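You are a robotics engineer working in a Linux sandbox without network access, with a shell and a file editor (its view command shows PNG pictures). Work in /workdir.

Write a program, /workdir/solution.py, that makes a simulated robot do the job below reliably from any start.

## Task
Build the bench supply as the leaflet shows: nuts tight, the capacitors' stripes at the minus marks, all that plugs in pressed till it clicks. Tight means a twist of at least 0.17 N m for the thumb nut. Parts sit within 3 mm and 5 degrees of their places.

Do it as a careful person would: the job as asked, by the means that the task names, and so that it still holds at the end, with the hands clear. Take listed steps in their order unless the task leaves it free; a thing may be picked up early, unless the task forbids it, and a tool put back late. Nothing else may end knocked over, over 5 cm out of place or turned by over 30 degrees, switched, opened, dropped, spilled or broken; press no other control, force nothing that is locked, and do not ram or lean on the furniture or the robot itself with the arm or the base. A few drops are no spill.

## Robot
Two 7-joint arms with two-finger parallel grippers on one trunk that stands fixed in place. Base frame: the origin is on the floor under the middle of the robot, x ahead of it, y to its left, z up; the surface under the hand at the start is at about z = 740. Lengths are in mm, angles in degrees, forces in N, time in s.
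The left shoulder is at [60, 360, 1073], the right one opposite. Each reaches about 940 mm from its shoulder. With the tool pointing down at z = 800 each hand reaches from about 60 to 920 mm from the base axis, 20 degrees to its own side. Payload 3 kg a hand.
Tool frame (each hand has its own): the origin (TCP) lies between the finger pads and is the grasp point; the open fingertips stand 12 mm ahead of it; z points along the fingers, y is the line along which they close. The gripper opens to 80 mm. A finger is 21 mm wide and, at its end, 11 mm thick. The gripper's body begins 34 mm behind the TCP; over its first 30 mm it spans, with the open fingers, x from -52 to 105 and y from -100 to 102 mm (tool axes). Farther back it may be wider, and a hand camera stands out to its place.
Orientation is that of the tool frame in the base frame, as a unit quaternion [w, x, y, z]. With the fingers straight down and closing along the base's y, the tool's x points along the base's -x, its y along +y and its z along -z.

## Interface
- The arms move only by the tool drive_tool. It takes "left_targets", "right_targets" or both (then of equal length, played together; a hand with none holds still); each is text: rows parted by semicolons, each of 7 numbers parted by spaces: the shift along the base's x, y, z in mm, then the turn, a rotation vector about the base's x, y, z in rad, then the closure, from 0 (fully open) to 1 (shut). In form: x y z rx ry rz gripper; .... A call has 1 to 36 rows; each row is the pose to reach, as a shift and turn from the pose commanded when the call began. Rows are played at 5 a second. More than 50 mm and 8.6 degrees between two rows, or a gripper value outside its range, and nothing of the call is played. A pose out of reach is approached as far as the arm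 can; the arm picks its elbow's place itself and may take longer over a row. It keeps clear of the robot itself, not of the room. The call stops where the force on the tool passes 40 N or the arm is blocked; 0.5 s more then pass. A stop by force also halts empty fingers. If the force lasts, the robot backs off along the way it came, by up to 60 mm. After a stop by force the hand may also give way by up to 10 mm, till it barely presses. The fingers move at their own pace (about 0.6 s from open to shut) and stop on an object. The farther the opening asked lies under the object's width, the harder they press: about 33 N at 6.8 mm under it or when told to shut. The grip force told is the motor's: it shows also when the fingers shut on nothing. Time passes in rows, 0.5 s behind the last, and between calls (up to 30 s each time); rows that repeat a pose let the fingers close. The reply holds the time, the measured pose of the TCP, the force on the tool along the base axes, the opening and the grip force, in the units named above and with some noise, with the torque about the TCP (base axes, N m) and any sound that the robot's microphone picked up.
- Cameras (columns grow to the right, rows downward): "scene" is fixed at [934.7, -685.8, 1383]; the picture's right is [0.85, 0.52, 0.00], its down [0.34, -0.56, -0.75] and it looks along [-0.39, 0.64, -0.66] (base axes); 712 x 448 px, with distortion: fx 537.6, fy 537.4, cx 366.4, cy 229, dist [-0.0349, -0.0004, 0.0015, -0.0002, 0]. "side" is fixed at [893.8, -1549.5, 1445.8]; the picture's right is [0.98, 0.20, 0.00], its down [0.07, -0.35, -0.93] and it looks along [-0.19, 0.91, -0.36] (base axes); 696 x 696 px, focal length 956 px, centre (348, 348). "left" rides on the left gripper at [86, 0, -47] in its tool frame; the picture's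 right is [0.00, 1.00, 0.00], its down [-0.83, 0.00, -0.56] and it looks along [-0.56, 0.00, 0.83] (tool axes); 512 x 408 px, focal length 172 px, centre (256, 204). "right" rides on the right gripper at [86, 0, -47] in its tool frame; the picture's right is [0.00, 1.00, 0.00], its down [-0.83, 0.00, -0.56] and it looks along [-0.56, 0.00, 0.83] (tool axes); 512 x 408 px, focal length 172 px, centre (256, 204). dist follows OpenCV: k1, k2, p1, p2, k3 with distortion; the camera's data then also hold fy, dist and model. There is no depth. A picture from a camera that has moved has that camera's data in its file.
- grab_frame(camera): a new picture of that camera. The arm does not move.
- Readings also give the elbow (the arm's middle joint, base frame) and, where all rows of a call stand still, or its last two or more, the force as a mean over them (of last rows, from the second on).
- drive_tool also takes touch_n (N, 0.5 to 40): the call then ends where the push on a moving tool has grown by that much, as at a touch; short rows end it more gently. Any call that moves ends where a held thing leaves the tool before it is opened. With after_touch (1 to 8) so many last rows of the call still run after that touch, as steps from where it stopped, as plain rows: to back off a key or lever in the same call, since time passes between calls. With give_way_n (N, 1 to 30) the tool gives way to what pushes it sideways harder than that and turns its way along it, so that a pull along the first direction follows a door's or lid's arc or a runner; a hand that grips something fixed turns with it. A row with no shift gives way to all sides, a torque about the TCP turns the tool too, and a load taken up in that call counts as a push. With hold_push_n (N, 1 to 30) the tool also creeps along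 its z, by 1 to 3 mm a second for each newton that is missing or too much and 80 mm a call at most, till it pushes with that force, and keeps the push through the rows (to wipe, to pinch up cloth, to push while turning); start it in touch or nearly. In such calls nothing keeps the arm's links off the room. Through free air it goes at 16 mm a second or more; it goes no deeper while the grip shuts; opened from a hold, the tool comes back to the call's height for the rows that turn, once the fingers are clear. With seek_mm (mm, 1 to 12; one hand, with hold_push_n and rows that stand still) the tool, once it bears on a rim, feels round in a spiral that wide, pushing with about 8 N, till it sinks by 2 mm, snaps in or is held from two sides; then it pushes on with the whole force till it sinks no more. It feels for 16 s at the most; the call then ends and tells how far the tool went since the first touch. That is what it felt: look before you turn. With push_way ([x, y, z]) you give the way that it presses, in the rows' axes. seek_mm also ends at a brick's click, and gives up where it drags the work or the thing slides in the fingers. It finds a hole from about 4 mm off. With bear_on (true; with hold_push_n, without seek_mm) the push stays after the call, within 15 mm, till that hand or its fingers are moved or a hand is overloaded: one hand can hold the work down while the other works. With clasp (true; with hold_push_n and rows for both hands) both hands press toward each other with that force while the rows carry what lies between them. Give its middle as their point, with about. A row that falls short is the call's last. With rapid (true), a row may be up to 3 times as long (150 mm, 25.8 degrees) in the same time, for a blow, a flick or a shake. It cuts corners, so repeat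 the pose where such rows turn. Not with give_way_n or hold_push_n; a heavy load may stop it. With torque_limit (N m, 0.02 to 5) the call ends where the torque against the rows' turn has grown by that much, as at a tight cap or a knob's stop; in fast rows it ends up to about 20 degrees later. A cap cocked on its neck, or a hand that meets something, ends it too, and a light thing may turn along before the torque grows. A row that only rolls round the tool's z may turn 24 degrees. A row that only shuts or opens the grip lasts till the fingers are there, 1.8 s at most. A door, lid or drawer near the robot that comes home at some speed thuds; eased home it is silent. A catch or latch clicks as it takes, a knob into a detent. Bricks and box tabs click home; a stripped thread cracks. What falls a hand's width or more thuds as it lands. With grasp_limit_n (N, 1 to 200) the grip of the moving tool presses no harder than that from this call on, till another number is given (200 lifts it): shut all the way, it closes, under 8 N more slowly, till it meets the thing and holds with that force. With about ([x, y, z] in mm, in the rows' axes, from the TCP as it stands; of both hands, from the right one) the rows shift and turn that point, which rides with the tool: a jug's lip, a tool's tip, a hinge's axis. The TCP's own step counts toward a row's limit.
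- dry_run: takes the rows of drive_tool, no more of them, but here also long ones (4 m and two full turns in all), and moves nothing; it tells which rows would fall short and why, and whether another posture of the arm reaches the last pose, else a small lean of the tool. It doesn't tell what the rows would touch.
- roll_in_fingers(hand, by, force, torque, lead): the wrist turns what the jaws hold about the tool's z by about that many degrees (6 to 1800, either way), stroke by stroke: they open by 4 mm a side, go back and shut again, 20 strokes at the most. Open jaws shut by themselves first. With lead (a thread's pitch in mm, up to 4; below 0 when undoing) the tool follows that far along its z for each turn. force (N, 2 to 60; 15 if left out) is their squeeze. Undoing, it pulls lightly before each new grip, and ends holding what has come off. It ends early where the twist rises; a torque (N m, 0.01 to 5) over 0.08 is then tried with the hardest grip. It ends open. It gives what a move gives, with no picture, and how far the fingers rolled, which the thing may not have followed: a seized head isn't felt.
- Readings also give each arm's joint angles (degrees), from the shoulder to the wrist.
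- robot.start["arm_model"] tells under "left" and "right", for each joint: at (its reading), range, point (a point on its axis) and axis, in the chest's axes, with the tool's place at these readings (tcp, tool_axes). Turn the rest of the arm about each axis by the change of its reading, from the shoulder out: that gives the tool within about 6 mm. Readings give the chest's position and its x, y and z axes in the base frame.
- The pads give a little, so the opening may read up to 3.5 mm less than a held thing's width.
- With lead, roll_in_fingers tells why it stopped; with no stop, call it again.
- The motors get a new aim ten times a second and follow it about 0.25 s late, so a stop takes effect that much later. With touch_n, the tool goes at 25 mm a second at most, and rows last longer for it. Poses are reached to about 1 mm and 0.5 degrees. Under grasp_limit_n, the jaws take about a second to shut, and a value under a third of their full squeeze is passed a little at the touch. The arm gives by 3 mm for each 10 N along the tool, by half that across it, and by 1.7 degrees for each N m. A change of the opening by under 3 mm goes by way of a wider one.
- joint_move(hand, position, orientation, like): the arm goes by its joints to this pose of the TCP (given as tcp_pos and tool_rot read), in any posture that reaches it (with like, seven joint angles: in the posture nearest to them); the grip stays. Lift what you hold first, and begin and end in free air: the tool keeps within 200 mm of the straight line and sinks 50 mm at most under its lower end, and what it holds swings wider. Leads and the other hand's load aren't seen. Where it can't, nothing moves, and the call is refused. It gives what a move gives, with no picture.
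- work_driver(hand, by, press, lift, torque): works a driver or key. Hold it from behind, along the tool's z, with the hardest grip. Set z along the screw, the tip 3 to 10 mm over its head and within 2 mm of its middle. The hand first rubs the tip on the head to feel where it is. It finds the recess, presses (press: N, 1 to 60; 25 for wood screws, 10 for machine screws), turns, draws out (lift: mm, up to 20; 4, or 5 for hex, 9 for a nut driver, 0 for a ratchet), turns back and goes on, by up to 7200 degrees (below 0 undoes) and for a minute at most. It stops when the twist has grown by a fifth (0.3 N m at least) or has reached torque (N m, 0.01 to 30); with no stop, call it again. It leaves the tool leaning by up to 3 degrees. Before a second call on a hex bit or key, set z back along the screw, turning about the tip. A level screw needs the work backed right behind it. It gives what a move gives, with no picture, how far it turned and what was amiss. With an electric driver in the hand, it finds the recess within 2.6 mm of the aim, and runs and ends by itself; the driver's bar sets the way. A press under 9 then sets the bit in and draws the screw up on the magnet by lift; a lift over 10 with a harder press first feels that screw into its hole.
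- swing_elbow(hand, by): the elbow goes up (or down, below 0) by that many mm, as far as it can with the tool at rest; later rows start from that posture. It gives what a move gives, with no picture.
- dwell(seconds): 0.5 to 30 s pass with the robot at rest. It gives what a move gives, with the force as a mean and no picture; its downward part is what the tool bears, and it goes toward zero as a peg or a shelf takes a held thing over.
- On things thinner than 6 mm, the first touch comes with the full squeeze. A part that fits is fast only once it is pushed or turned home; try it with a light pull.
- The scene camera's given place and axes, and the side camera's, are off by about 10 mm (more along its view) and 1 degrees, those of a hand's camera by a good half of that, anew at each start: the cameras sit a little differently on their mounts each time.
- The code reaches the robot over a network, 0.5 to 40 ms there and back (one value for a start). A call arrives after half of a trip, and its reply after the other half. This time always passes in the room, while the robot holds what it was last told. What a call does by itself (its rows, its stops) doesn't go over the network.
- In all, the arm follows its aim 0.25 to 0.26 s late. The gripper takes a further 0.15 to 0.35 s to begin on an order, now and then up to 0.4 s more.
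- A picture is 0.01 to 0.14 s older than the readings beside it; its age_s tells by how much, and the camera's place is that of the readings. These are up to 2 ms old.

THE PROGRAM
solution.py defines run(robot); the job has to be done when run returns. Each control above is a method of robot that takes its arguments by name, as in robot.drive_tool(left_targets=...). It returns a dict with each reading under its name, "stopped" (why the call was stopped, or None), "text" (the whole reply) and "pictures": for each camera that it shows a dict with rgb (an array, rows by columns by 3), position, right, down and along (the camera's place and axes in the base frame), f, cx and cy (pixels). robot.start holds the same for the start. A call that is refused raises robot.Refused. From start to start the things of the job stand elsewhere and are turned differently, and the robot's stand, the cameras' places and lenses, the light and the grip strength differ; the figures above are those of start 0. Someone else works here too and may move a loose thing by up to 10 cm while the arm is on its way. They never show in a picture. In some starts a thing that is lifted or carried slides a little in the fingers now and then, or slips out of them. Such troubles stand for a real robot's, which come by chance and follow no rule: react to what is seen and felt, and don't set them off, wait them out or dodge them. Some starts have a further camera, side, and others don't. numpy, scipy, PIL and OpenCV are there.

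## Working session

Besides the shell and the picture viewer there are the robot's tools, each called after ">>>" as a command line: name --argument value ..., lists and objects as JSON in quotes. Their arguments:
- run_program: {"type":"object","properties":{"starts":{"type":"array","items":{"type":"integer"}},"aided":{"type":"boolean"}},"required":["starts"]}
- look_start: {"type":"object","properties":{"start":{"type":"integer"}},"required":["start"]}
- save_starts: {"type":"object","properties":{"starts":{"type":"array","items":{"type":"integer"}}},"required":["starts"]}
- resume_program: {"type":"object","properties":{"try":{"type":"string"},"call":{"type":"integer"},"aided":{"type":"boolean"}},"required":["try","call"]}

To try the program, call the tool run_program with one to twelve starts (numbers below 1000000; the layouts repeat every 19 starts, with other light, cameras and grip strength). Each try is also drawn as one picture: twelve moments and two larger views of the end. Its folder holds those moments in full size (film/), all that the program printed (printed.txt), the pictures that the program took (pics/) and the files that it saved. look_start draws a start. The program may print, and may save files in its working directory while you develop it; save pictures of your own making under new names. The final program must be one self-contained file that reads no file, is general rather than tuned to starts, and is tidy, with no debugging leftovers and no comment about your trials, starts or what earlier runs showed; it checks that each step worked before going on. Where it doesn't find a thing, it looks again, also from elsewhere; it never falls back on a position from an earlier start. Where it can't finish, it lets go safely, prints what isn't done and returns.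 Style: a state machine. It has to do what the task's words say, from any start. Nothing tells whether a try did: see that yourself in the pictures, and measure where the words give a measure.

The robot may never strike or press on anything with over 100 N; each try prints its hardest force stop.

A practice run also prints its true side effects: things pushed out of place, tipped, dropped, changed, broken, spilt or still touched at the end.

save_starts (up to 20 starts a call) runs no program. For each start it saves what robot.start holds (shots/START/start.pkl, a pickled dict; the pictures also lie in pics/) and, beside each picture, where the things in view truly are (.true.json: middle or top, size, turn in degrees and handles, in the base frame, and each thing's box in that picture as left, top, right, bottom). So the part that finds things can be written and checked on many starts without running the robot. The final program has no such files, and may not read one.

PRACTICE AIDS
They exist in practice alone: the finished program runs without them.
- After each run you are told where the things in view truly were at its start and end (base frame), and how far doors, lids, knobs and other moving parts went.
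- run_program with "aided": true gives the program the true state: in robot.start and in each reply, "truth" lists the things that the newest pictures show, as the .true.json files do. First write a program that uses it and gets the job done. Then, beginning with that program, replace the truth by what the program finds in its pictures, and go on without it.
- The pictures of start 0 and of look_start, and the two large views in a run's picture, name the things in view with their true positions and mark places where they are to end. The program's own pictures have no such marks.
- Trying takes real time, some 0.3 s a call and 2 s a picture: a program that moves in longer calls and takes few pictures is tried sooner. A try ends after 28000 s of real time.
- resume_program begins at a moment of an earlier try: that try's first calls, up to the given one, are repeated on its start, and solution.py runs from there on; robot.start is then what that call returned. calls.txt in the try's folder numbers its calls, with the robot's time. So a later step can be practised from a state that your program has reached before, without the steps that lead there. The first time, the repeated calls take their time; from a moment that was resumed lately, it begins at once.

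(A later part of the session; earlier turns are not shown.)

```bash
cd /workdir && cat src/i_job.py
```

```text
# ---------------------------------------------------------------- the job

# Where each hand's camera looks from, in the chassis's frame: x, y, z, yaw from that frame's y, and lean.
VIEWPOINTS = {
    "right": ((190, 60, 190, -90, 0), (200, 90, 200, -50, 10), (230, -80, 250, 0, 0), (250, -210, 170, 0, 0),
              (170, -70, 210, 0, 25), (50, 20, 220, 0, -15), (100, -40, 190, 60, 0), (200, 130, 200, 140, -15),
              (310, 100, 210, 140, -25)),
    "left": ((-230, -120, 250, 0, 0), (-255, -130, 170, 0, 0), (-145, -72, 190, 0, 25), (-5, -60, 190, 0, 0),
             (-60, 90, 220, 0, -20), (-195, 50, 170, 0, 0), (-275, 30, 190, -60, 0), (-145, 10, 190, -90, 0),
             (-145, 110, 190, -130, 0))}
MOST_TROUBLES = 3
TIGHT = 0.25
# How far above its seat a part may still be when it has gone in.
SEATED = {Fixing.STACK: 1.5, Fixing.SCREW: 8, Fixing.PLUG: 4, Fixing.CLIP: 6}


class State(Enum):
    SURVEY = "survey"
    CHOOSE = "choose"
    SEARCH = "search"
    PICK = "pick"
    CARRY = "carry"
    INSERT = "insert"
    FASTEN = "fasten"
    RELEASE = "release"
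    PRESS = "press"
    CHECK = "check"
    RECOVER = "recover"
    GIVE_UP = "give_up"
    FINISH = "finish"
    DONE = "done"


class Job:
    """The state machine. Each state is a method that returns the next state or raises Trouble."""

    def __init__(self, robot):
        self.robot, self.sounds = robot, []
        self.arms = [Arm(robot, side, self.sounds) for side in ("right", "left")]
        self.todo, self.blocked, self.plugged = leaflet_steps(), [], []
        self.bench = self.plan = self.held = None

    @property
    def arm(self):
        """The arm in use; the other one waits at its home."""
        return self.arms[0]

    def run(self):
        state = State.SURVEY
        while state is not State.DONE:
            try:
                state = getattr(self, state.value)()
            except (Trouble, self.robot.Refused) as trouble:
                print(f"{state.value}: {trouble}")
                state = {State.GIVE_UP: State.FINISH, State.FINISH: State.DONE}.get(state, State.RECOVER)

    # -------- states

    def survey(self):
        """Finds the chassis, then looks all round it with each hand, which also calibrates the cameras."""
        glimpses = [arm.view(self.robot.start) for arm in self.arms]
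        for arm in self.arms:
            arm.glide(arm.home)
        pose = find_chassis(glimpses)
        if pose is None:
            pose = find_chassis(self.overviews())
        if pose is None:
            raise Trouble("the chassis is not to be seen")
        bench = Bench(Thing(CHASSIS, pose))
        views, points = [], []
        for arm in self.arms:
            self.use(arm)
            own = [self.look_from(bench.chassis.pose, *viewpoint) for viewpoint in VIEWPOINTS[arm.side]]
            points.append(self.calibrate(own, bench.chassis))
            views += own
        bench.chassis.pose = fit(CHASSIS, bench.chassis.pose, views)[0]
        bench.leaflet = find_leaflet(np.vstack(points), bench.chassis.pose[:3, 3])
        bench.take_stock(views, SURE)
        self.bench = bench
        return State.CHOOSE

    def choose(self):
        """Plans the next step. A part that is awkward to bring in one go is first put on a free spot."""
        self.plan = None
        if not self.todo:
            return State.FINISH
        step, bench = self.todo[0], self.bench
        if not bench.loose(step.kind):
            return State.SEARCH
        self.plan = self.best_plan([step])
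        if step.kind.stands and (self.plan is None or self.plan.score < 0.4) and step.kind is not RING:
            spots = bench.free_spots(bench.loose(step.kind)[0])[:2]
            rests = [Step(step.number, step.kind, CHASSIS, inverse(bench.chassis.pose) @ shift(*spot), 0, Fixing.REST)
                     for spot in spots]
            detour = None if step.rested else self.best_plan(rests)
            if detour and (self.plan is None or self.plan.end.ease < 0.5 or detour.score > self.plan.score + 0.2):
                self.plan = detour
        if self.plan is None:
            raise Trouble(f"there is no way to take the {step.kind.name}")
        return State.PICK

    def search(self):
        """Looks over the bench again for what has been moved or lost."""
        kind, bench, views = self.todo[0].kind, self.bench, []
        for arm in list(self.arms):
            self.use(arm)
            views += [self.look_from(bench.chassis.pose, *viewpoint) for viewpoint in VIEWPOINTS[arm.side]]
            bench.review(views)
            if bench.loose(kind):
                return State.CHOOSE
        raise Trouble(f"the {kind.name} is not to be found")

    def pick(self):
        """Looks at the part from close by, takes it and lifts it."""
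        plan, thing = self.plan, self.plan.thing
        self.use(plan.arm)
        arm = self.arm
        arm.closure = closure_for(plan.pick.opening)
        self.travel(raised(plan.approach, 45))
        pose, sureness = judge(thing.kind, thing.pose, [arm.look()], self.bench.others(thing))
        if sureness < 0.3:
            self.bench.things.remove(thing)
            raise Trouble(f"the {thing.kind.name} is no longer where it was")
        thing.pose = pose
        if not all(arm.glide(raised(plan.approach, height), stride=stride, touch_n=5)
                   for height, stride in ((4, 8), (0, 3))):
            self.blocked.append(plan.approach)
            raise Trouble(f"something is in the way to the {thing.kind.name}")
        arm.set_opening(0, grasp_limit_n=200)
        if not self.grips():
            raise Trouble(f"the fingers did not get the {thing.kind.name}")
        x, _, z = (inverse(arm.pose) @ thing.pose @ plan.grasp)[:3, 3]
        self.held = shift(x, 0, z) @ inverse(plan.grasp)
        if abs(pose[2, 3] - TABLE) < 1:
            self.bench.cleared.append(pose[:3, 3])
        if not arm.glide(raised(arm.pose, 8 - thing.kind.skin[:, 2].min()), stride=5):
            raise Trouble(f"the {thing.kind.name} did not come up")
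        return State.CARRY

    def carry(self):
        """Brings the part over its seat and looks at both."""
        step = self.plan.step
        self.travel(raised(self.goal(), step.entry + 25))
        view = self.arm.look()
        self.check_hold(view)
        if step.fixing is not Fixing.REST:
            self.check_base(view)
        return State.INSERT

    def insert(self):
        """Lowers the part into its seat, feeling for the way in where it lands on a rim."""
        arm, step = self.arm, self.plan.step
        for height, stride in ((8, 6), (4, 2), (1.5, 2)):
            arm.glide(raised(self.goal(), step.entry + height), stride=stride, touch_n=4)
        clicks, floor = self.clicks(), 3 if step.fixing is Fixing.CLIP else -4
        arm.glide(raised(self.goal(), floor), stride=2, touch_n=4)
        if step.fixing is Fixing.REST:
            return State.RELEASE

        def seated():
            return (self.height() < SEATED[step.fixing]
                    and (step.fixing is not Fixing.PLUG or self.clicks() > clicks))

        for force in (8, 13, 19):
            if not seated():
                arm.press(force, self.height() - floor + (force / 2 if floor < 0 else 0))
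            if not seated() and self.height() > step.entry - 3:
                arm.seek()
                if not seated() and self.height() > step.entry - 3:
                    break
        if not (seated() and self.grips()):
            raise Trouble(f"the {step.kind.name} did not go in")
        return State.FASTEN if step.fixing is Fixing.SCREW else State.RELEASE

    def fasten(self):
        """Spins the nut down with a light grip, stroke by stroke, then tightens it with a hard one."""
        arm, seat = self.arm, self.base().pose @ self.plan.step.seat
        height, snug = max(self.height(), 0), False
        seat[:2, 3] = (arm.pose @ self.held)[:2, 3]
        self.held = None
        for _ in range(20):
            start = shift(*seat[:3, 3] + (height + 23) * UP) @ pointing_down(0)
            start = start @ turn("z", -arm.easy_yaw(start) - 140)
            arm.set_opening(33)
            if not arm.drive(arm.line(arm.pose, start, turning=22), rapid=True):
                raise Trouble("the hand cannot turn round the nut")
            arm.set_opening(0, grasp_limit_n=200 if snug else 12)
            if not self.grips():
                raise Trouble("the nut is not on its stud")
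            angles = np.arange(2, 61, 2) if snug else np.arange(22, 287, 22)
            arm.drive([arm.pose @ shift(z=a / 360) @ turn("z", a) for a in angles], torque_limit=TIGHT if snug else 0.1)
            resisted = "torque grew" in arm.text
            if snug and resisted:
                return State.RELEASE
            height, snug = max(height - angles[-1] / 360, 0), resisted
        raise Trouble("the nut does not get tight")

    def release(self):
        """Lets go and draws the hand up."""
        arm, plan = self.arm, self.plan
        resting = plan.step.fixing is Fixing.REST
        plan.thing.pose = arm.pose @ self.held if resting else self.base().pose @ plan.seat
        self.held = None
        arm.set_opening(plan.end.opening)
        arm.glide(raised(arm.pose, 10), stride=5)
        arm.glide(raised(arm.pose, 30))
        if plan.step.fixing in (Fixing.PLUG, Fixing.CLIP):
            self.plugged.append(plan.thing)
        return State.PRESS if self.clicks() < len(self.plugged) else State.CHECK

    def press(self):
        """Pushes on what is plugged in, the latest first, till every catch has been heard to take."""
        for thing in self.plugged[::-1]:
            found = fingertip_on(self.bench, self.arms, thing)
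            if found:
                self.use(found[0])
                arm, tool = found
                arm.closure = 1.0
                self.travel(raised(tool, 20))
                arm.glide(raised(tool, 6), stride=5, touch_n=4)
                for force in (4, 9, 15):
                    if self.clicks() < len(self.plugged):
                        arm.press(force, arm.pose[2, 3] - tool[2, 3] + 2 + force / 2)
                arm.glide(raised(arm.pose, 30), stride=10)
            if self.clicks() >= len(self.plugged):
                return State.CHECK
        raise Trouble("a catch has not clicked")

    def check(self):
        """Looks whether the part sits where it should."""
        step, thing, bench = self.plan.step, self.plan.thing, self.bench
        view = self.arm.look()
        if step.fixing is Fixing.REST:
            thing.pose = placed(*thing.pose[:2, 3], TABLE, yaw_of(thing.pose))
            self.todo[0].rested = True
            return State.CHOOSE
        pose, sureness = judge(thing.kind, thing.pose, [view], bench.others(thing))
        thing.base = self.base()
        self.todo.remove(step)
        return State.CHOOSE

    def recover(self):
        """Backs off after trouble, and goes on with the part still in hand or else from a new look."""
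        self.todo[0].troubles += 1
        if self.todo[0].troubles > MOST_TROUBLES:
            return State.GIVE_UP
        if self.bench is None:
            return State.SURVEY
        arm = self.arm
        if self.held is not None and self.grips():
            arm.glide(raised(arm.pose, max(self.plan.step.entry + 5 - self.height(), 2)), stride=4)
            return State.CARRY
        if self.held is not None:
            self.bench.things.remove(self.plan.thing)
        self.held = None
        if self.plan:
            arm.set_opening(self.plan.pick.opening)
        arm.glide(raised(arm.pose, 40), stride=10)
        return State.SEARCH

    def give_up(self):
        """Puts down what the hand holds."""
        if self.held is not None and self.grips():
            arm, thing = self.arm, self.plan.thing
            spot = self.bench.free_spots(thing)[0]
            goal = placed(*spot, yaw_of(arm.pose @ self.held)) @ inverse(self.held)
            self.travel(raised(goal, 50))
            arm.glide(raised(goal, -5), stride=3, touch_n=4)
            self.held = None
            arm.set_opening(self.plan.end.opening)
        return State.FINISH

    def finish(self):
        """Tells what is not done, and takes the hand away."""
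        for step in self.todo:
            print(f"not done: step {step.number}, the {step.kind.name} that {step.fixing.value}")
        self.travel(self.arm.home)
        return State.DONE

    # -------- moving

    def use(self, arm):
        """Only one arm is over the bench at a time."""
        if arm is not self.arm:
            self.travel(self.arm.home)
            self.arms = self.arms[::-1]

    def travel(self, goal):
        """Goes up, across and down to the goal, as low as is clear of everything."""
        arm, goals = self.arm, [goal]
        if self.bench:
            load, thing = np.vstack([finger.skin(100.0) for finger in fingers(round(arm.opening))[:2]]), None
            if self.held is not None:
                thing = self.plan.thing
                load = np.vstack([load, carry(self.held, thing.kind.skin)])
            obstacles = self.bench.obstacles(thing)
            for height in TABLE + np.arange(60, 300, 12):
                start, end = (raised(pose, max(height - pose[2, 3], 0)) for pose in (arm.pose, goal))
                if all(self.bench.passes(arm, pose, load, obstacles) for pose in [start] + arm.line(start, end)):
                    break
            goals = [pose for pose, near in ((start, arm.pose), (end, goal)) if distance(pose, near) > 1] + goals
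        if not arm.glide(*goals):
            raise Trouble("the arm was stopped on its way")

    def best_plan(self, steps):
        """The best plan for one of these steps that the arm can really follow."""
        for thorough in (False, True):
            found = [plan for step in steps for thing in self.bench.loose(step.kind)
                     for plan in plans(self.bench, self.arms, thing, step, thorough)
                     if not any(distance(plan.approach, pose) < 6 and angle(plan.approach, pose) < 12
                                for pose in self.blocked)]
            tried = []
            for plan in sorted(found, key=lambda plan: -plan.score):
                end = self.bench.all(plan.step.base)[0].pose @ plan.seat @ plan.grasp
                if len(tried) > 15 or any(angle(plan.approach, a) < 5 and angle(end, b) < 60 for a, b in tried):
                    continue
                tried.append((plan.approach, end))
                over, above = raised(plan.approach, 90), raised(end, 90)
                self.use(plan.arm)
                if plan.arm.reaches([over, plan.approach, over, above, end]):
                    return plan
        return None

    # -------- looking and feeling

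    def look_from(self, frame, x, y, z, yaw, lean):
        """A picture with the camera at this place in the frame, facing yaw from the frame's y."""
        self.arm.closure = 0.0
        tool = frame @ shift(x, y, z) @ pointing_down(90 + yaw, lean) @ shift(*-CAMERA)
        if distance(tool, self.arm.pose) > 0 and self.arm.pose[2, 3] < TABLE + 100:
            self.arm.glide(raised(self.arm.pose, TABLE + 120 - self.arm.pose[2, 3]))
        self.arm.glide(tool)
        return self.arm.look()

    def overviews(self):
        """Pictures from high above the bench, one after the other."""
        for y, yaw in itertools.product((0, -200, 200), (-45, -90)):
            yield self.look_from(shift(z=TABLE), 450, y, 330, yaw, 0)

    def calibrate(self, views, chassis):
        """Learns the mount and the colour cast of the camera in use; returns the points found on the way."""
        arm = self.arm
        for view in views:
            view.remount(np.eye(4))
            view.bench_colour = np.zeros(3)
        mount, points = calibrate(views)
        for view in views:
            view.remount(mount)
        chassis.pose = fit(CHASSIS, chassis.pose, views, reaches=(8, 6, 4, 3, 2))[0]
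        arm.mount = mount @ refine_mount(views, chassis)
        for view in views:
            view.remount(arm.mount)
        around = np.vstack([rectangle((300 + gap, 190 + gap), 0)[:, :3] for gap in (0, 20, 40)])
        arm.bench_colour = np.median(colour_of(carry(chassis.pose, around), views, [chassis])[0], axis=0)
        for view in views:
            view.bench_colour = arm.bench_colour
        return points

    def base(self):
        return self.bench.all(self.plan.step.base)[0]

    def goal(self):
        """The tool's pose at which the part in hand sits in its seat."""
        return self.base().pose @ self.plan.seat @ inverse(self.held)

    def height(self):
        """How far the part in hand is above its seat."""
        return (self.arm.pose @ self.held)[2, 3] - (self.base().pose @ self.plan.seat)[2, 3]

    def clicks(self):
        """How many catches have taken and not let go again."""
        return self.sounds.count("snap") - self.sounds.count("pop")

    def grips(self):
        return self.arm.closure == 1 and -4 < self.arm.opening - self.plan.grip.width < 3

    def check_hold(self, view):
        """Sees how the part lies in the fingers."""
        arm, thing = self.arm, self.plan.thing
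        if not self.grips():
            raise Trouble(f"the {thing.kind.name} is no longer in the fingers")
        others, believed = self.bench.others(thing), arm.pose @ self.held
        fits = [fit(thing.kind, raised(believed, -slide), [view], others, (0.3, 0.3, 2, 0, 0, 0), reaches=(3, 2, 1.5))
                for slide in (0, 3, 6)]
        pose = max(fits, key=lambda entry: entry[1])[0]
        thing.pose = raised(believed, pose[2, 3] - believed[2, 3]) if distance(pose, believed) > 1.5 else believed
        self.held = inverse(arm.pose) @ thing.pose

    def check_base(self, view):
        """Sees where the chassis stands now, and the board or panel on it if the part is to go there."""
        bench, base = self.bench, self.base()
        pose, share = fit(CHASSIS, bench.chassis.pose, [view], bench.others(bench.chassis))
        if share < 0.35:
            raise Trouble("the chassis is no longer where it was")
        bench.move(bench.chassis, pose)
        if base is not bench.chassis:
            bench.move(base, fit(base.kind, base.pose, [view], bench.others(base), (1, 1, 0, 0, 0, 0.6))[0])


def run(robot):
    Job(robot).run()
```

```bash
cd /workdir && cat dev/hook.py dev/trace.py dev/mk.py dev/mock.py dev/d3.py dev/off.py; ls runs | tr '\n' ' '
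```

```text
import pickle, time, os
def log(*a): print(*a,file=open('log.txt','a'))
def fmt(T): return '[%.1f %.1f %.1f | yaw %.1f tilt %.1f]'%(T[0,3],T[1,3],T[2,3]-TABLE,yaw_of(T if T[2,2]>0 else T@turn('y',180)),tilt_of(T if T[2,2]>0 else T@turn('y',180)))
import re
class Spy:
    def __init__(s,r): s.r=r;s.start=r.start;s.Refused=r.Refused;s.n=0;s.truth=r.start.get('truth')
    def __getattr__(s,k):
        f=getattr(s.r,k)
        def g(**kw):
            rep=f(**kw)
            if k!='dry_run': s.n+=1
            if rep.get('truth'): s.truth=rep['truth']
            if k=='grab_frame': return rep
            h=kw.get('hand') or ('left' if 'left_targets' in kw else 'right' if 'right_targets' in kw else None)
            o={a:b for a,b in kw.items() if not a.endswith('targets') and a!='hand'}
            ex=[l for l in rep['text'].split('\n') if not re.match(r'(time|left|right|chest)[ _:]',l)]
            rows=kw.get(f'{h}_targets','').split(';')
            if h and 'time' in rep:
                print(h,rep[h+'_tcp_pos'],rep[h+'_tool_rot'],rep[h+'_joint angles'],rep[h+'_elbow'],file=open('joints.txt','a'))
                p=rep[h+'_tcp_pos'];log('   #%d t=%.0f %s %s n=%d last=%s %s -> %.1f %.1f %.1f F%s M%s op %.1f g %.0f %s'%(s.n,rep['time'],k[:5],h[0],len(rows),[round(float(v),1) for v in rows[-1].split()[:3]],o or '',p[0],p[1],p[2]-TABLE,rep[h+'_wrist_force'],rep[h+'_moment'],rep[h+'_opening'],rep[h+'_grasp_force'],' / '.join(ex)))
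            else: log('   #%d'%s.n,k,o,rep['text'].replace('\n',' / ')[:400])
            return rep
        return g
_look=Arm.look;_cnt=[0]
def _look2(self):
    v=_look(self);_cnt[0]+=1;v.name='w%03d_%s'%(_cnt[0],self.side)
    pickle.dump(dict(rgb=v.rgb,told=v.told,tool=v.tool,opening=v.opening,pose=v.pose,f=v.focal,bench=v.bench_colour,truth=self.robot.truth if hasattr(self.robot,'n') else None),open(v.name+'.pkl','wb'));log('   look',v.name);return v
Arm.look=_look2
def overlay(v,things,name=None,others=(),k=4):
    px=np.vstack([edge_pixels(v,t.kind,t.pose,[o for o in list(things)+list(others) if o is not t])[1] for t in things])
    if not len(px): return
    lo=np.maximum(px.min(0)-14,0).astype(int);hi=(px.max(0)+14).astype(int);k=min(500/(hi-lo)[0],400/(hi-lo)[1])
    im=cv2.resize(v.rgb[lo[1]:hi[1],lo[0]:hi[0],::-1],None,fx=k,fy=k,interpolation=cv2.INTER_CUBIC)
    for a in px: cv2.circle(im,tuple(((a-lo+.5)*k-.5).round().astype(int).tolist()),1,(255,0,255),-1)
    im=im[::-1,::-1].copy()
    if name: cv2.putText(im,name,(3,14),0,.5,(0,255,255),1);cv2.imwrite('o_%s.png'%name,im)
    return im
def B(u,w,z): return np.array([(u+w)*.70711,(w-u)*.70711,z])
TR={'supply chassis':('CHASSIS',0),'ring transformer':('RING',0),'clamp disc':('DISC',0),'board spacer':('SPACER',0),'regulator board':('BOARD',12),'cooling fan':('FAN',0),'thumb nut':('NUT',0),'smoothing capacitor':('CAPACITOR',11),'square rectifier':('RECTIFIER',11),'cube relay':('RELAY',32),'fuse carrier':('FUSE',32),'heat sink':('SINK',32)}
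def from_truth(tr): return [Thing(globals()[TR[t['name']][0]],placed(*t['centre'][:2],TABLE+TR[t['name']][1],t['yaw'])) for t in tr if t['name'] in TR]
_depth=[0]
def _wrap_state(name):
    f=getattr(Job,name)
    def g(self,*a):
        t0=time.process_time();log('>>',name,self.todo[0].kind.name if self.todo else '')
        try: r=f(self,*a)
        except Exception as e: log('!! TROUBLE',name,repr(e));raise
        if name=='choose' and self.plan:
            p=self.plan;log('plan',p.thing.kind.name,p.step.fixing.name,p.arm.side,'score %.2f ease %.2f/%.2f tip %s w %s skew %s lean %s yaw %.0f->%.0f open %s/%s cpu %.0f'%(p.score,p.pick.ease,p.end.ease,p.grip.tip,p.grip.width,p.grip.skew,p.lean,p.pick.stance[3],p.end.stance[3],round(p.pick.opening),round(p.end.opening),time.process_time()-t0),fmt(p.thing.pose))
        if name in('survey','search'):
            log('stock',[(t.kind.name,fmt(t.pose)) for t in self.bench.things if t.base is None],'missing',[k.name for k in self.bench.missing()],'cpu %.0f'%(time.process_time()-t0),'call',self.robot.n)
        if name in('survey','search','check'):
            b=self.bench;pickle.dump(dict(key=self.robot.start['left_tcp_pos'],things=[(t.kind.name,t.pose,b.things.index(t.base) if t.base else None) for t in b.things],leaflet=b.leaflet,cleared=b.cleared,mounts={a.side:a.mount for a in self.arms},colours={a.side:a.bench_colour for a in self.arms},todo=len(self.todo),arm=self.arm.side,rested=bool(self.todo and self.todo[0].rested)),open('st_%03d.pkl'%self.robot.n,'wb'))
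        return r
    setattr(Job,name,g)
for _s in State:
    if _s is not State.DONE: _wrap_state(_s.value)
import sys
_fit=fit
def fit(kind,pose,views,others=(),freedom=None,axes=None,**k):
    p,q=_fit(kind,pose,views,others,freedom,axes,**k);who=sys._getframe(1).f_code.co_name
    if who.startswith('check'):
        A=axes if axes is not None else pose;d=(p[:3,3]-pose[:3,3])@A[:3,:3];r=np.degrees(twist(pose,p))@A[:3,:3]
        log('fit',who,kind.name,d.round(1),r.round(1),'%.2f'%q)
    return p,q
_judge=judge
def judge(kind,pose,views,others):
    p,q=_judge(kind,pose,views,others);who=sys._getframe(1).f_code.co_name
    if who in('pick','check'): log('judge',who,kind.name,(inverse(pose)@p)[:3,3].round(1),'%.1f'%wrap(yaw_of(p)-yaw_of(pose)),'%.2f'%q)
    return p,q
_drive=Arm.drive;_job=[None]
def _drive2(self,*a,**k):
    r=_drive(self,*a,**k);j=_job[0]
    if j and j.held is not None and j.plan and ('touch_n' in k or 'hold_push_n' in k):
        e=inverse(j.base().pose@j.plan.seat)@self.pose@j.held;log('      err',e[:3,3].round(1),np.degrees(twist(np.eye(4),e)).round(1))
    return r
Arm.drive=_drive2
def make_job(robot):
    j=_job[0]=Job(Spy(robot))
    near=[S for S in globals().get('STATES',[]) if np.linalg.norm(np.array(S['key'])-robot.start['left_tcp_pos'])<2 or robot.start['time']>1]
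    if near:
        S=near[0];K={v.name:v for v in globals().values() if isinstance(v,Kind)};T=[Thing(K[n],p) for n,p,_ in S['things']]
        for t,(_,_,i) in zip(T,S['things']): t.base=None if i is None else T[i]
        b=j.bench=Bench(T[0]);b.things=T;b.leaflet=S['leaflet'];b.cleared=S['cleared'];j.todo=j.todo[len(j.todo)-S['todo']:];j.todo[0].rested=S['rested']
        for a in j.arms: a.mount=S['mounts'][a.side];a.bench_colour=S['colours'][a.side]
        j.arms.sort(key=lambda a:a.side!=S['arm']);j.survey=lambda:State.CHOOSE
        if robot.start['time']<1:
            for a in j.arms: a.glide(a.home)
    return j
def run(robot):
    j=make_job(robot);j.run();log('END',len(j.todo),j.sounds)
import sys,glob,base64,zlib,pickle,re
s=''.join(open(f).read() for f in sorted(glob.glob('/workdir/src/*.py')))
S=[]
for a in sys.argv[1:]:
    if a.endswith('.pkl'):
        d=pickle.load(open(a,'rb'))
        if 'key' not in d: d['key']=pickle.load(open('/workdir/shots/%s/start.pkl'%re.search(r'start(\d+)',a)[1],'rb'))['left_tcp_pos']
        S.append(d)
    else: s+='\n'+open(f'/workdir/dev/{a}.py').read()
if S: s+='\nimport base64,zlib,pickle\nSTATES=pickle.loads(zlib.decompress(base64.b64decode(%r)))\n'%base64.b64encode(zlib.compress(pickle.dumps(S)))
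open('/workdir/solution.py','w').write(s.rstrip()+'\n')
# smoke test: kinematic fake robot, vision stubbed after a real survey replay
import os,sys
exec(open('/workdir/dev/off.py').read())
os.makedirs('/tmp/mock',exist_ok=True)
S=pickle.load(open(sys.argv[1],'rb'));st0=pickle.load(open('shots/1/start.pkl','rb'));os.chdir('/tmp/mock');open('log.txt','w')
_f=fit
def fit(kind,pose,views,*a,**k): _f(kind,pose,views,*a,**k);return pose,.9
_j=judge
def judge(kind,pose,views,others): _j(kind,pose,views,others);return pose,.9
class R:
    class Refused(Exception): pass
    start=st0
    def __init__(s): s.a={h:Arm(s,h,[]) for h in('left','right')};s.p={h:s.a[h].home for h in s.a};s.o={h:80 for h in s.a};s.t=0;s.n=0;s.start=dict(st0,**s.rep())
    def rep(s,text='',stopped=None):
        d=dict(text=text,stopped=stopped,time=s.t)
        for h,p in s.p.items():
            q=Rotation.from_matrix(p[:3,:3]).as_quat();d.update({h+'_tcp_pos':p[:3,3].tolist(),h+'_tool_rot':[q[3],*q[:3]],h+'_opening':s.o[h],h+'_wrist_force':[0,0,0],h+'_moment':[0,0,0],h+'_grasp_force':0,h+'_joint angles':[],h+'_elbow':[]})
        return d
    def dry_run(s,**k): return dict(text='every row is in reach')
    def grab_frame(s,camera): return dict(pictures=st0['pictures'],text='')
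    def drive_tool(s,**k):
        h='left' if 'left_targets' in k else 'right';rows=np.array([[float(v) for v in r.split()] for r in k[h+'_targets'].split(';')]);assert len(rows)<=36
        P=[s.p[h]]
        for r in rows: q=spin(r[3:6])@s.p[h];q[:3,3]=s.p[h][:3,3]+r[:3];P.append(q)
        for a,b in zip(P,P[1:]):
            roll=abs(twist(a,b)@a[:3,2])>.999*np.linalg.norm(twist(a,b))
            assert distance(a,b)<50*(3 if k.get('rapid') else 1) and angle(a,b)<(25.8 if k.get('rapid') else 24 if roll else 8.6),(distance(a,b),angle(a,b),k)
        s.p[h]=P[-1];s.t+=len(rows)*.2+.5;j=_job[0];c=rows[-1][6];s.o[h]=80*(1-c) if c<1 else j.plan.grip.width-1;text=''
        if k.get('touch_n',0)>6: text='heard: snap'
        if 'torque_limit' in k:
            s.n+=1
            if s.n%10 in(9,0): return s.rep('the torque grew by the amount asked','t')
        return s.rep(text)
exec(open('/workdir/dev/trace.py').read())
STATES=[dict(key=[350,400,1050],things=[(e[0],e[1],None) for e in S['things']],leaflet=S['leaflet'],cleared=[],mounts=S['mounts'],colours=S['colours'],todo=19,arm='left',rested=False)]
r=R();run(r);print('time',r.t,open('log.txt').read()[-200:])
exec(open('/workdir/dev/off.py').read())
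import time
class R:
    start=pickle.load(open('shots/1/start.pkl','rb'));Refused=KeyError
    def dry_run(**k): return dict(text='')
Job.use=lambda s,a:None
for f in sys.argv[1:]:
    S=pickle.load(open(f,'rb'));T=[Thing(KINDS[e[0]],e[1]) for e in S['things']]
    j=Job(R);b=j.bench=Bench(T[0]);b.things=T;b.leaflet=S['leaflet'];o=[];t0=time.time()
    for t in b.all(CAPACITOR): t.pose=placed(*t.pose[:3,3],-45)
    for a in j.arms: a.pose=a.home
    while j.todo:
        st=j.todo[0]
        try: j.choose()
        except Trouble: o.append('%s NONE'%st.kind.name[:4]);t=b.loose(st.kind)[0];t.base=b.all(st.base)[0];t.pose=t.base.pose@st.seat;j.todo.pop(0);continue
        p=j.plan;t=p.thing;o.append('%s%s %s%.2f%s%s%s'%('REST-' if p.step is not st else '',st.kind.name[:4],p.arm.side[0],p.score,'/%d'%p.lean if p.lean else '','^%d'%p.grip.tip if p.grip.cost else '','s%d'%p.grip.skew if p.grip.skew else ''))
        if abs(t.pose[2,3]-TABLE)<1: b.cleared.append(t.pose[:3,3])
        t.pose=j.base().pose@p.seat;p.arm.pose=t.pose@p.grasp
        if p.step is st: t.base=j.base();j.todo.pop(0)
        else: st.rested=True
    print(f[6:-4],'%.0fs'%(time.time()-t0),'; '.join(o))
import glob,sys,os,json
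sys.path.insert(0,'/workdir/dev')
for _f in sorted(glob.glob('/workdir/src/*.py')): exec(compile(open(_f).read(),_f,'exec'))
exec(open('/workdir/dev/hook.py').read())
from mont import mont
def loadview(f,mount=None):
    d=pickle.load(open(f,'rb'))
    if 'told' in d:
        T=d['told'];v=View(dict(rgb=d['rgb'],f=d['f'],cx=256,cy=204,position=T[:3,3],right=T[:3,0],down=T[:3,1],along=T[:3,2]),d['tool'],d['opening'],inverse(T)@d['pose'] if mount is None else mount,d.get('bench',np.zeros(3)))
    else:
        w,x,y,z=d['rot'];T=shift(*d['tcp']);T[:3,:3]=Rotation.from_quat([x,y,z,w]).as_matrix();v=View(d,T,d.get('opening') or 80,mount,np.zeros(3))
    v.name=os.path.basename(f)[:-4];return v
def oldviews(d):
    V={}
    for h in('left','right'):
        x=np.load(f'{d}/cal_{h}.npy');V[h]=[loadview(f,shift(*x[:3])@spin(x[3:])) for f in sorted(glob.glob(f'{d}/v*_{h}.pkl'))]
    return V
def W(run,n,mount=None): return loadview(glob.glob(f'/workdir/runs/{run}/w{n:03d}_*.pkl')[0],mount)
def show(run,ns,cols=3,k=1,crop=None):
    ims=[]
    for n in ns:
        v=W(run,n);im=v.rgb[::-1,::-1,::-1]
        if crop: im=im[crop[1]:crop[3],crop[0]:crop[2]]
        im=cv2.resize(im,None,fx=k,fy=k,interpolation=cv2.INTER_CUBIC);cv2.putText(im,v.name,(3,14),0,.5,(0,255,255),1);ims.append(im)
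    mont(ims,cols,'/workdir/dev/a.png')
KINDS={v.name:v for v in list(globals().values()) if isinstance(v,Kind)}
def ortho(V,F,half,z,step=1.0,things=()):
    A=Area(V,F,half,step);P=A.points(z).astype(np.float32);tot=0;ws=1e-9
    for v in V:
        px=v.project(P);w=(v.worth(P)*v.shows(px))**2;tot=tot+v.sample(px)*w[...,None]*np.exp(5-v.bench_colour[2])**(1 if v.bench_colour[2] else 0);ws=ws+w
    im=(tot/ws[...,None]).clip(0,255).astype(np.uint8)[...,::-1].copy()
    for t in things:
        for p in carry(inverse(F)@t.pose,t.kind.outline[:,:3]): cv2.circle(im,(int(round((p[0]+half[0])/step)),int(round((p[1]+half[1])/step))),0,(255,0,255),-1)
    return im[::-1].copy()
002_start1 003_start0 004_start0 004_start1 004_start2 005_start10 005_start13 005_start15 005_start17 005_start18 005_start3 005_start4 005_start7 005_start8 006_start8 007_start1 007_start15 008_start1 009_start1 010_start1 011_start1 012_start1 013_start1 014_start0 014_start2 014_start5 014_start8 015_start0 015_start1 015_start4 015_start8 016_start0 016_start1 016_start4 016_start8 017_start0 017_start2 017_start3 017_start5 018_start0 018_start2 018_start3 018_start5 019_start11 019_start12 019_start14 019_start6 019_start9 020_start11 020_start12 020_start14 020_start6 020_start9 021_start0 021_start1 022_start9 023_start0 023_start1 023_start6 023_start9 
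```

```bash
cd /workdir && cat dev/e11.py dev/e9.py dev/lg.sh dev/lg2.sh; ls runs/019_start9 runs/020_start* | head -150 | tr '\n' ' '; nproc; free -g
```

```text
exec(open('/workdir/dev/e9.py').read().split("if __name__")[0])
import time
which=sys.argv[1];part,n=int(sys.argv[2]),int(sys.argv[3]);out={}
for i,r in enumerate([r for r in drops(os.environ.get('RUNS','023')) if r[which] and (len(sys.argv)<5 or r['kind'] in sys.argv[4:] or r['id'] in sys.argv[4:])]):
    if i%n!=part: continue
    K=KINDS[r['kind']];V=views(r,which);T=[Thing(KINDS[a],p) for a,p in r['things']];t=r.get('true')
    T+=[Thing(Kind('x',[Cylinder(8,-8,8)],None,None),shift(*o['true']['centre'])) for o in drops(os.environ.get('RUNS','023')) if o['dir']==r['dir'] and int(o['id'].split('.')[1])<int(r['id'].split('.')[1]) and o.get('true') and o['kind']==r['kind']]
    target=np.array(t['centre']) if t and which=='close' else r['lost'];t0=time.time()
    pose,q=find_anyhow(K,V,target+(12,-9,0),90 if which=='close' else 150,T);c=carry(pose,K.middle)
    print(r['id'],K.name,'%.2f'%q,'tilt %.0f'%tilt_of(pose),'low %.1f'%(carry(pose,K.skin)[:,2].min()-TABLE),(t['tilt'],(c-t['centre']).round().astype(int).tolist()) if t else c.round(),'%.0fs'%(time.time()-t0),flush=True)
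    pickle.dump((pose,q),open('/tmp/f_%s_%s.pkl'%(which,r['id']),'wb'))
exec(open('/workdir/dev/off.py').read())
def drops(runs='023'):
    for d in sorted(glob.glob(f'/workdir/runs/{runs}_*/drops.pkl')):
        for i,r in enumerate(pickle.load(open(d,'rb'))):
            r['dir']=os.path.dirname(d);r['id']='%s.%d'%(r['dir'].split('start')[1],i);yield r
def views(r,which): return [loadview(f"{r['dir']}/{n}.pkl") for n in r[which]]
def crop(v,p,half=45,size=150):
    c=v.project(p);k=half*v.focal/np.linalg.norm(v.eye-p);M=np.array([[-size/2/k,0,size/2+c[0]*size/2/k],[0,-size/2/k,size/2+c[1]*size/2/k]])
    return cv2.warpAffine(v.rgb[...,::-1].copy(),M,(size,size),flags=cv2.INTER_CUBIC),M
if __name__=='__main__':
    ims=[]
    for r in drops():
        if r.get('true') and r['true']['tilt']>5 and r['close'] and r['kind'] in sys.argv[1:]:
            for v in (views(r,'close')*4)[:4]:
                im=crop(v,np.array(r['true']['centre']),38)[0];cv2.putText(im,r['id']+' t%d'%r['true']['tilt'],(2,12),0,.4,(0,255,255));ims.append(im)
    if ims: mont(ims,8,"dev/a.png")
    if len(sys.argv)==1:
      ims=[]
      for r in drops():
        if r['kind'] in('meter','red knob','blue knob','panel') or (r['kind'] in('fan','heat sink') and r['id'][0] in '01'):
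            p=np.array(r['true']['centre']) if r.get('true') else np.r_[r['lost'][:2],TABLE+15]
            for v in (views(r,'close')*4)[:4]:
                im=crop(v,p,45 if r.get('true') else 70)[0];cv2.putText(im,r['id']+r['kind'],(2,12),0,.4,(0,255,255));ims.append(im)
      mont(ims,8,'dev/a.png')
#!/bin/bash
# compact log view
sed -e 's/stopped in row \([0-9]*\) ([a-z]* hand): the force on the tool changed by as much as was asked; the commanded pose now lies on the row.s line, as far along as the tool got/TOUCH@\1/' -e 's/(the readings are from after the stop)//' -e 's/; the commanded pose is now the measured one//' -e "s/'//g" -e 's/stops so far[^/]*//' -e 's/, push_way: \[0, 0, -1\]//' -e 's/ M\[[^]]*\]//' -e 's/drive //' -e 's/last=//' -e 's/^ *//' "$@" | grep -v '^look' | awk '/^err/{printf " %s",$0;next}{printf "\n%s",$0}' | tr -s ' '
#!/bin/bash
# very compact log: plans, fits, insert moves, troubles
/workdir/dev/lg.sh "$1" | awk '/^>> /{st=$2} /^plan|^!!|^judge|^END|^stock/{print;next} /^fit/{print;next} st=="insert"&&/^#/{print;next} /stopped|left the tool|heard|out of reach/&&st!="fasten"{print}' | sed -e 's/^#\([0-9]*\) t=[0-9]* [lr] n=[0-9]* \[[^]]*\]/#\1/' -e 's/ -> [-0-9.]* [-0-9.]* [-0-9.]* F/ F/' -e 's/ g [0-9]* / /' -e 's/{touch_n: /{t/' -e 's/hold_push_n: /p/' -e 's/fit check_//' -e 's/the [a-z]* tool went since the first touch://' -e 's/stopped in row [0-9]* ([a-z]* hand)://' -e 's/\[ /[/g' | cut -c1-${2:-170}
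runs/019_start9: calls.txt film film.png joints.txt log.txt pics printed.txt solution.py st_039.pkl st_056.pkl st_073.pkl st_089.pkl st_107.pkl st_123.pkl st_177.pkl st_230.pkl st_282.pkl st_300.pkl st_318.pkl st_336.pkl st_354.pkl st_372.pkl st_388.pkl st_404.pkl st_420.pkl w001_right.pkl w002_right.pkl w003_right.pkl w004_right.pkl w005_right.pkl w006_right.pkl w007_right.pkl w008_right.pkl w009_right.pkl w010_left.pkl w011_left.pkl w012_left.pkl w013_left.pkl w014_left.pkl w015_left.pkl w016_left.pkl w017_left.pkl w018_left.pkl w019_left.pkl w020_left.pkl w021_left.pkl w022_left.pkl w023_left.pkl w024_left.pkl w025_left.pkl w026_left.pkl w027_left.pkl w028_right.pkl w029_right.pkl w030_right.pkl w031_right.pkl w032_right.pkl w033_right.pkl w034_right.pkl w035_right.pkl w036_right.pkl w037_right.pkl w038_right.pkl w039_right.pkl w040_right.pkl w041_right.pkl w042_right.pkl w043_right.pkl w044_right.pkl w045_right.pkl w046_right.pkl w047_right.pkl w048_right.pkl w049_right.pkl w050_right.pkl w051_right.pkl w052_right.pkl w053_right.pkl w054_right.pkl w055_right.pkl w056_right.pkl w057_right.pkl w058_right.pkl w059_right.pkl w060_right.pkl w061_right.pkl w062_right.pkl w063_right.pkl w064_right.pkl w065_right.pkl w066_right.pkl w067_right.pkl w068_right.pkl w069_right.pkl w070_right.pkl w071_right.pkl  runs/020_start11: calls.txt film film.png joints.txt log.txt pics printed.txt solution.py w001_right.pkl  runs/020_start12: calls.txt film film.png joints.txt log.txt pics printed.txt solution.py w001_right.pkl w002_right.pkl  runs/020_start14: calls.txt film film.png joints.txt log.txt pics printed.txt solution.py w001_right.pkl  runs/020_start6: calls.txt film film.png joints.txt log.txt pics printed.txt solution.py w001_right.pkl w002_right.pkl  runs/020_start9: calls.txt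 film film.png joints.txt log.txt 2
               total        used        free      shared  buff/cache   available
Mem:               3           0           3           0           0           3
Swap:              0           0           0
```

```bash
cd /workdir && dev/lg2.sh runs/019_start9/log.txt 190 | tail -n +1 | cut -c1-190 | tail -120
```

```text
#311 {t4} F[-0.4, -0.5, 0.1] op 20.7 err [0.9 -0.3 7.7] [-0.5 -0.3 0.3]
#312 {t4} F[0.4, 0.5, -0.1] op 20.7 TOUCH@5 err [0.3 -0.3 5. ] [-0.1 -0. 0.1]
#313 {t8} F[-0.1, -0.1, 0.0] op 20.7 TOUCH@7 err [-0. 0.8 3.6] [-0.2 -0.2 0.1]
#314 {t13} F[2.3, 0.5, -0.9] op 20.7 heard: snap / TOUCH@9 err [-0.6 0.4 -0.5] [-0.1 -0.3 0.2]
judge check capacitor [-2.2 0.7 0. ] 0.0 0.60
plan relay PLUG right score 0.95 ease 1.00/1.00 tip 5 w 25.6 skew 0.0 lean 0 yaw -45->-50 open 38/38 cpu 0 [750.0 -191.5 32.0 | yaw -44.9 tilt 0.0]
judge pick relay [-0.6 0.4 0. ] 0.8 0.51
hold relay [1.3 0. 0. ] [0. 0. 0.] 0.96
hold relay [-2. 0. 0.2] [-0. -2.5 -0.3] 1.00
base chassis [-0.5 0.8 0. ] [0. 0. 0.1] 0.90
base board [-0.2 -0.3 0. ] [0. 0. -0.1] 0.94
#327 {t4} F[-0.3, -0.4, 0.1] op 25.4 err [-3.1 -0.3 15.2] [-0.2 -0.1 0. ]
#328 {t4} F[0.2, 0.7, -0.6] op 25.4 err [0.8 -0.8 10.8] [0.3 0.1 -0.2]
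#329 {t4} F[0.9, 0.0, -0.8] op 25.4 err [0.1 0.4 9.9] [-0.1 0.2 -0.1]
#330 {t4} F[0.5, -0.1, 0.4] op 25.3 TOUCH@4 err [0.6 0.6 7. ] [-0.2 0.2 -0.2]
#331 {t8} F[2.5, 0.4, -1.4] op 25.3 TOUCH@8 err [0.7 0.6 2.1] [-0. 0.1 0.2]
#332 {t13} F[-0.2, -0.2, 1.3] op 25.3 heard: snap / TOUCH@8 err [0.6 1. -0.3] [-0.2 0.1 0. ]
judge check relay [-0.1 0.7 0. ] 0.2 0.52
plan rectifier PLUG right score 0.97 ease 1.00/1.00 tip 3 w 21.4 skew 0.0 lean 0 yaw -45->-50 open 33/33 cpu 0 [693.5 -248.0 11.0 | yaw -45.0 tilt 0.0]
judge pick rectifier [-0.4 -0.2 0. ] -0.9 0.47
hold rectifier [0.3 -0. 0. ] [0. 0. 0.] 0.76
hold rectifier [-3.6 0. 1.8] [-0. -0.7 0.4] 1.00
base chassis [-0.1 -0.1 0. ] [0. 0. -0.1] 0.84
base board [0.3 0.3 0. ] [0. 0. -0.] 0.93
#345 {t4} F[1.3, -0.1, -0.5] op 20.8 err [1. 1.1 13.7] [0.3 -0.4 0.1]
#346 {t4} F[0.5, -0.4, 0.1] op 20.8 err [-1.4 -0. 10.7] [-0.1 0.3 0.1]
#347 {t4} F[0.4, -0.7, 0.3] op 20.8 err [0.1 -0.5 9.2] [-0.2 -0.1 -0.5]
#348 {t4} F[-0.5, 1.0, 0.4] op 20.8 TOUCH@5 err [-1. 0. 4.5] [-0.2 -0.1 -0.5]
#349 {t8} F[0.1, -0.1, 0.2] op 20.8 TOUCH@5 err [-0.3 0.2 4.6] [-0.2 -0.1 -0. ]
#350 {p10, seek_mm: 4} F[-0.5, -0.3, 1.2] op 20.8  [1.7, -3.0, -6.3] / heard: snap /  it sank and bears again, or is held from two sides err [3. -0.4 -2. ] [-0.1 -0.3 -0. ]
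judge check rectifier [-1. -0. 0.] -0.8 0.35
plan fuse carrier PLUG right score 0.91 ease 1.00/1.00 tip 2.5 w 16.4 skew 0.0 lean 10 yaw -50->-50 open 28/28 cpu 3 [786.0 -227.5 32.0 | yaw -50.2 tilt 0.0]
judge pick fuse carrier [-0.6 0.2 0. ] 0.0 0.45
hold fuse carrier [1. 0.1 0. ] [0. 0. 0.] 0.83
hold fuse carrier [-1.6 0. 0.7] [0. 0.6 -0.1] 0.87
base chassis [0. 0. 0.] [0. 0. 0.1] 0.86
#363 {t4} F[-0.4, 0.5, 0.5] op 15.5 err [-1.8 2.6 32.3] [0.2 -0.2 -0.2]
#364 {t4} F[0.1, 0.1, -0.9] op 15.5 err [-0.6 -1.5 33. ] [-0.2 -0.1 0.3]
#365 {t4} F[0.6, 0.5, -0.2] op 15.5 err [-0.1 1.2 28.3] [0.1 0. -0.1]
#366 {t4} F[1.4, 0.9, -2.3] op 15.5 TOUCH@13 err [0.4 -0.1 9.3] [0.1 0. -0.1]
#367 {t8} F[-1.1, 0.1, -0.4] op 15.5 TOUCH@7 err [0.6 -0. 8.8] [0.3 0.2 -0.1]
#368 {t13} F[2.7, 1.9, -0.8] op 15.5 heard: snap / TOUCH@14 err [0.6 0. -0.3] [0.2 0.3 -0.2]
judge check fuse carrier [-0.8 0.1 0. ] 0.0 0.56
plan heat sink PLUG right score 0.97 ease 1.00/1.00 tip 24 w 49.8 skew 0.0 lean 0 yaw -45->-50 open 62/62 cpu 0 [823.4 -265.1 32.0 | yaw -44.9 tilt 0.0]
judge pick heat sink [0.2 0.3 0. ] 0.0 0.74
hold heat sink [0.5 0. 0. ] [-0. 0. 0.] 0.86
hold heat sink [-0.1 -0. -0.2] [-0. 0.4 -0.1] 0.89
base chassis [0.3 -0.1 0. ] [0. 0. 0.2] 0.78
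#381 {t4} F[0.3, 0.2, -1.0] op 49.7 err [-0.6 1.5 15.7] [0.3 -0.4 -0.1]
#382 {t4} F[0.0, 0.8, -1.0] op 49.7 err [-1.1 -0.4 11.5] [-0.1 0.3 -0.1]
#383 {t4} F[-0.4, 0.4, -0.5] op 49.7 err [0.8 0.2 7.3] [-0.3 -0.1 -0.1]
#384 {t4} F[5.3, 2.3, -2.8] op 49.7 heard: snap / TOUCH@7 err [0.1 0.2 0.1] [0.3 -0. -0.2]
judge check heat sink [-0.1 0. 0. ] -0.1 0.72
plan fan REST right score 0.31 ease 0.51/1.00 tip 24 w 41 skew 0.0 lean 17 yaw -20->0 open 53/53 cpu 4 [889.7 -266.0 0.0 | yaw -20.0 tilt 0.0]
judge pick fan [0.4 0.1 0. ] -0.5 0.85
hold fan [0.4 0.2 0. ] [-0. 0. 0.] 1.00
hold fan [-0.2 0.2 0. ] [-0. 0.4 0.2] 1.00
#397 {t4} F[0.1, -0.5, -0.4] op 40.2 err [1.2 -1.1 6.4] [0. -0.2 -0.2]
#398 {t4} F[0.5, 0.0, 0.3] op 40.2 err [-0.6 0.4 4.2] [-0.1 0.2 0.2]
#399 {t4} F[-0.3, 0.3, 0.1] op 40.2 err [-0.2 -0.6 0.7] [-0.1 0.2 0.2]
#400 {t4} F[-0.1, -0.5, -0.1] op 40.2 TOUCH@4 err [-0.9 -0.2 -0. ] [-0.1 -0.1 0.3]
plan fan STACK right score 0.98 ease 1.00/1.00 tip 24 w 41 skew 0.0 lean 0 yaw 0->-50 open 53/53 cpu 0 [405.0 151.4 0.0 | yaw 0.3 tilt 0.0]
judge pick fan [-0.1 -1. 0. ] -0.1 0.92
hold fan [0.7 0.1 0. ] [0. -0. 0.] 0.69
hold fan [-2.1 -0.2 1.8] [0. 2.7 0.5] 0.81
base chassis [-0.6 0.5 0. ] [0. 0. -0.3] 0.93
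#413 {t4} F[0.2, 0.0, 0.2] op 40.1 err [1.6 -0.6 21.5] [-0.1 -0. -0.2]
#414 {t4} F[0.0, 0.0, -0.8] op 40.1 err [-0.4 -1.7 15.5] [-0.1 -0. -0.3]
#415 {t4} F[-0.4, 0.5, -0.4] op 40.1 err [-0.2 -0. 15.6] [-0.1 -0. 0.3]
#416 {t4} F[0.8, -0.1, 0.8] op 40.1 TOUCH@11 err [0.9 -0.4 0.2] [0.4 0. 0.3]
judge check fan [-0.6 -0.3 0. ] -0.5 0.82
plan panel PLUG right score 0.95 ease 1.00/1.00 tip 34 w 19 skew 0.0 lean 0 yaw 46->-50 open 31/31 cpu 0 [701.8 30.1 0.0 | yaw 46.2 tilt 0.0]
judge pick panel [0.4 0. 0. ] -0.3 0.76
hold panel [-0.7 0. 0. ] [-0. -0. -0.1] 0.81
hold panel [0.6 -0.1 0.2] [-0. 0.1 0.1] 0.85
base chassis [0.5 -0.7 0. ] [0. 0. -0.1] 0.72
#429 {t4} F[1.0, -0.3, -0.7] op 18.2 err [2.5 -0.4 16. ] [0.1 -0.2 -0.2]
#430 {t4} F[0.3, 0.3, -1.7] op 18.2 err [0.4 -0.9 11.4] [-0. 0.4 0.4]
#431 {t4} F[1.1, -0.7, -0.7] op 18.2 err [0.4 0.9 10.1] [-0.1 -0. -0.1]
#432 {t4} F[-0.6, -0.7, -1.0] op 18.2 TOUCH@5 err [0.3 1. 7.1] [-0.1 -0. -0.1]
#433 {t8} F[0.8, 0.8, 0.3] op 18.2 TOUCH@11 err [-0.2 0.7 0.1] [-0.2 -0.1 -0.1]
#434 {t13} F[1.0, 0.5, 0.1] op 18.2 TOUCH@8 err [-0.5 1. -0.1] [-0.2 -0.1 -0.1]
#435 {t19} F[0.9, 0.9, -1.3] op 18.2 TOUCH@10 err [0.3 1.2 -1.5] [-0.1 -0. -0.1]
!! TROUBLE insert Trouble(the panel did not go in)
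hold panel [1.4 0.1 0. ] [-0. 0. -0.4] 0.74
hold panel [-0.2 0.3 -0.4] [0. 0.6 0.4] 0.75
base chassis [-0.2 0.2 0. ] [0. 0. 0.] 0.85
#439 {t4} F[0.8, -0.2, -1.1] op 18.2 err [-1.7 1.5 15.1] [0. -0.1 -0.1]
#440 {t4} F[-0.5, -0.4, -1.4] op 18.2 err [1.4 0.2 12.4] [0. -0.1 0.4]
#441 {t4} F[0.5, -0.6, -0.8] op 18.2 err [-0.3 -0.4 10.6] [0. -0.1 -0.2]
#442 {t4} F[-0.1, 0.5, -0.2] op 18.2 TOUCH@6 err [-0.8 -0.9 6. ] [-0.1 0.2 0.3]
#443 {t8} F[0.4, 0.2, -0.8] op 18.2 TOUCH@6 err [0.2 -0.4 5.2] [0.1 0.4 -0.1]
#444 {p10, seek_mm: 4} F[-0.4, -0.4, 1.0] op 18.2  [5.2, -0.1, -3.2] /  it sank and bears again, or is held from two sides err [1.5 2.9 2.7] [-0.8 1.5 -1.2]
#445 {t13} F[-0.2, 0.0, -0.6] op 18.3 TOUCH@8 err [2. 2.6 2.4] [-0.8 1.5 -1.4]
#446 {t19} F[0.8, -0.9, 1.3] op 18.3 TOUCH@10 err [2.9 3.2 1.3] [-0.4 1.6 -1.2]
!! TROUBLE insert Trouble(the panel did not go in)
hold panel [0.4 1. 0. ] [-0. -0. -1.6] 0.22
hold panel [0.8 1. -0.1] [0. 2.3 0.4] 0.25
base chassis [-0.3 -0.2 0. ] [0. 0. -0.] 0.88
#450 {t4} F[-0.6, -0.9, -0.6] op 18.3 err [-2.1 1.5 16.5] [0. 0. -0.3]
#451 {t4} F[0.1, 0.5, -0.5] op 18.3 err [1. 0.1 11.7] [0.3 -0. 0.2]
#452 {t4} F[0.0, -0.1, -1.1] op 18.3 err [0.1 -0.9 9.3] [-0.1 0.1 -0.3]
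#453 {t4} F[-0.5, -1.4, 0.4] op 18.3 TOUCH@4 err [-0. -0.8 8.9] [-0.1 0.1 -0.3]
#454 {t8} F[0.0, 1.0, 1.2] op 18.3 TOUCH@6 err [0.6 -0.2 8.7] [-0. -0.2 0.1]
#455 {p10, seek_mm: 4} F[0.2, 0.0, 0.9] op 17.7  [-0.3, -3.5, -10.6] /  it sank and bears again, or is held from two sides err [2.3 -2.4 -2. ] [-0.1 -0.6 -1. ]
#456 {t13} F[0.8, -0.1, 1.6] op 17.7 TOUCH@8 err [2.4 -2.5 -2.2] [-0.1 -0.6 -0.9]
#457 {t19} F[-1.2, 0.2, 1.2] op 18.1 TOUCH@10 err [2.2 -1.3 -2.4] [-0.3 -1. -1. ]
!! TROUBLE insert Trouble(the panel did not go in)
hold panel [0.1 -0.5 0. ] [0. -0. 0.3] 0.28
hold panel [-1.6 -0.3 0.5] [-0. -0.1 -0.4] 0.29
base chassis [0.1 0.4 0. ] [0. 0. -0.] 0.78
#461 {t4} F[1.3, 0.2, -1.1] op 18.1 err [-1.2 -0.7 17.2] [-0.1 0.1 0.3]
#462 {t4} F[-0.1, 1.3, -0.5] op 18.1 err [0.3 0.7 12.7] [0.3 -0. -0.1]
#463 {t4} F[-0.3, 0.8, -0.4] op 18.1 err [-0. -0. 7.7] [0.3 -0. -0.1]
#464 {t4} F[-1.6, -1.5, 1.8] op 18.1 err [-0.6 -0.7 -2.1] [-0.1 0.1 -0.2]
#465 {t8} F[0.7, -0.3, 0.6] op 18.0 TOUCH@5 err [-0.5 -0.9 -2.1] [-0.3 -0.2 -0.2]
#466 {t13} F[0.4, -0.3, 0.1] op 18.0 TOUCH@7 err [-0.3 -0.7 -2.1] [-0.3 -0.2 -0.2]
#467 {t19} F[-1.1, -1.5, 1.5] op 18.0 TOUCH@8 err [-0.2 -0.7 -2.1] [-0.4 -0.6 -0.5]
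!! TROUBLE insert Trouble(the panel did not go in)
END 4 [snap, snap, snap, snap, snap, snap]
```

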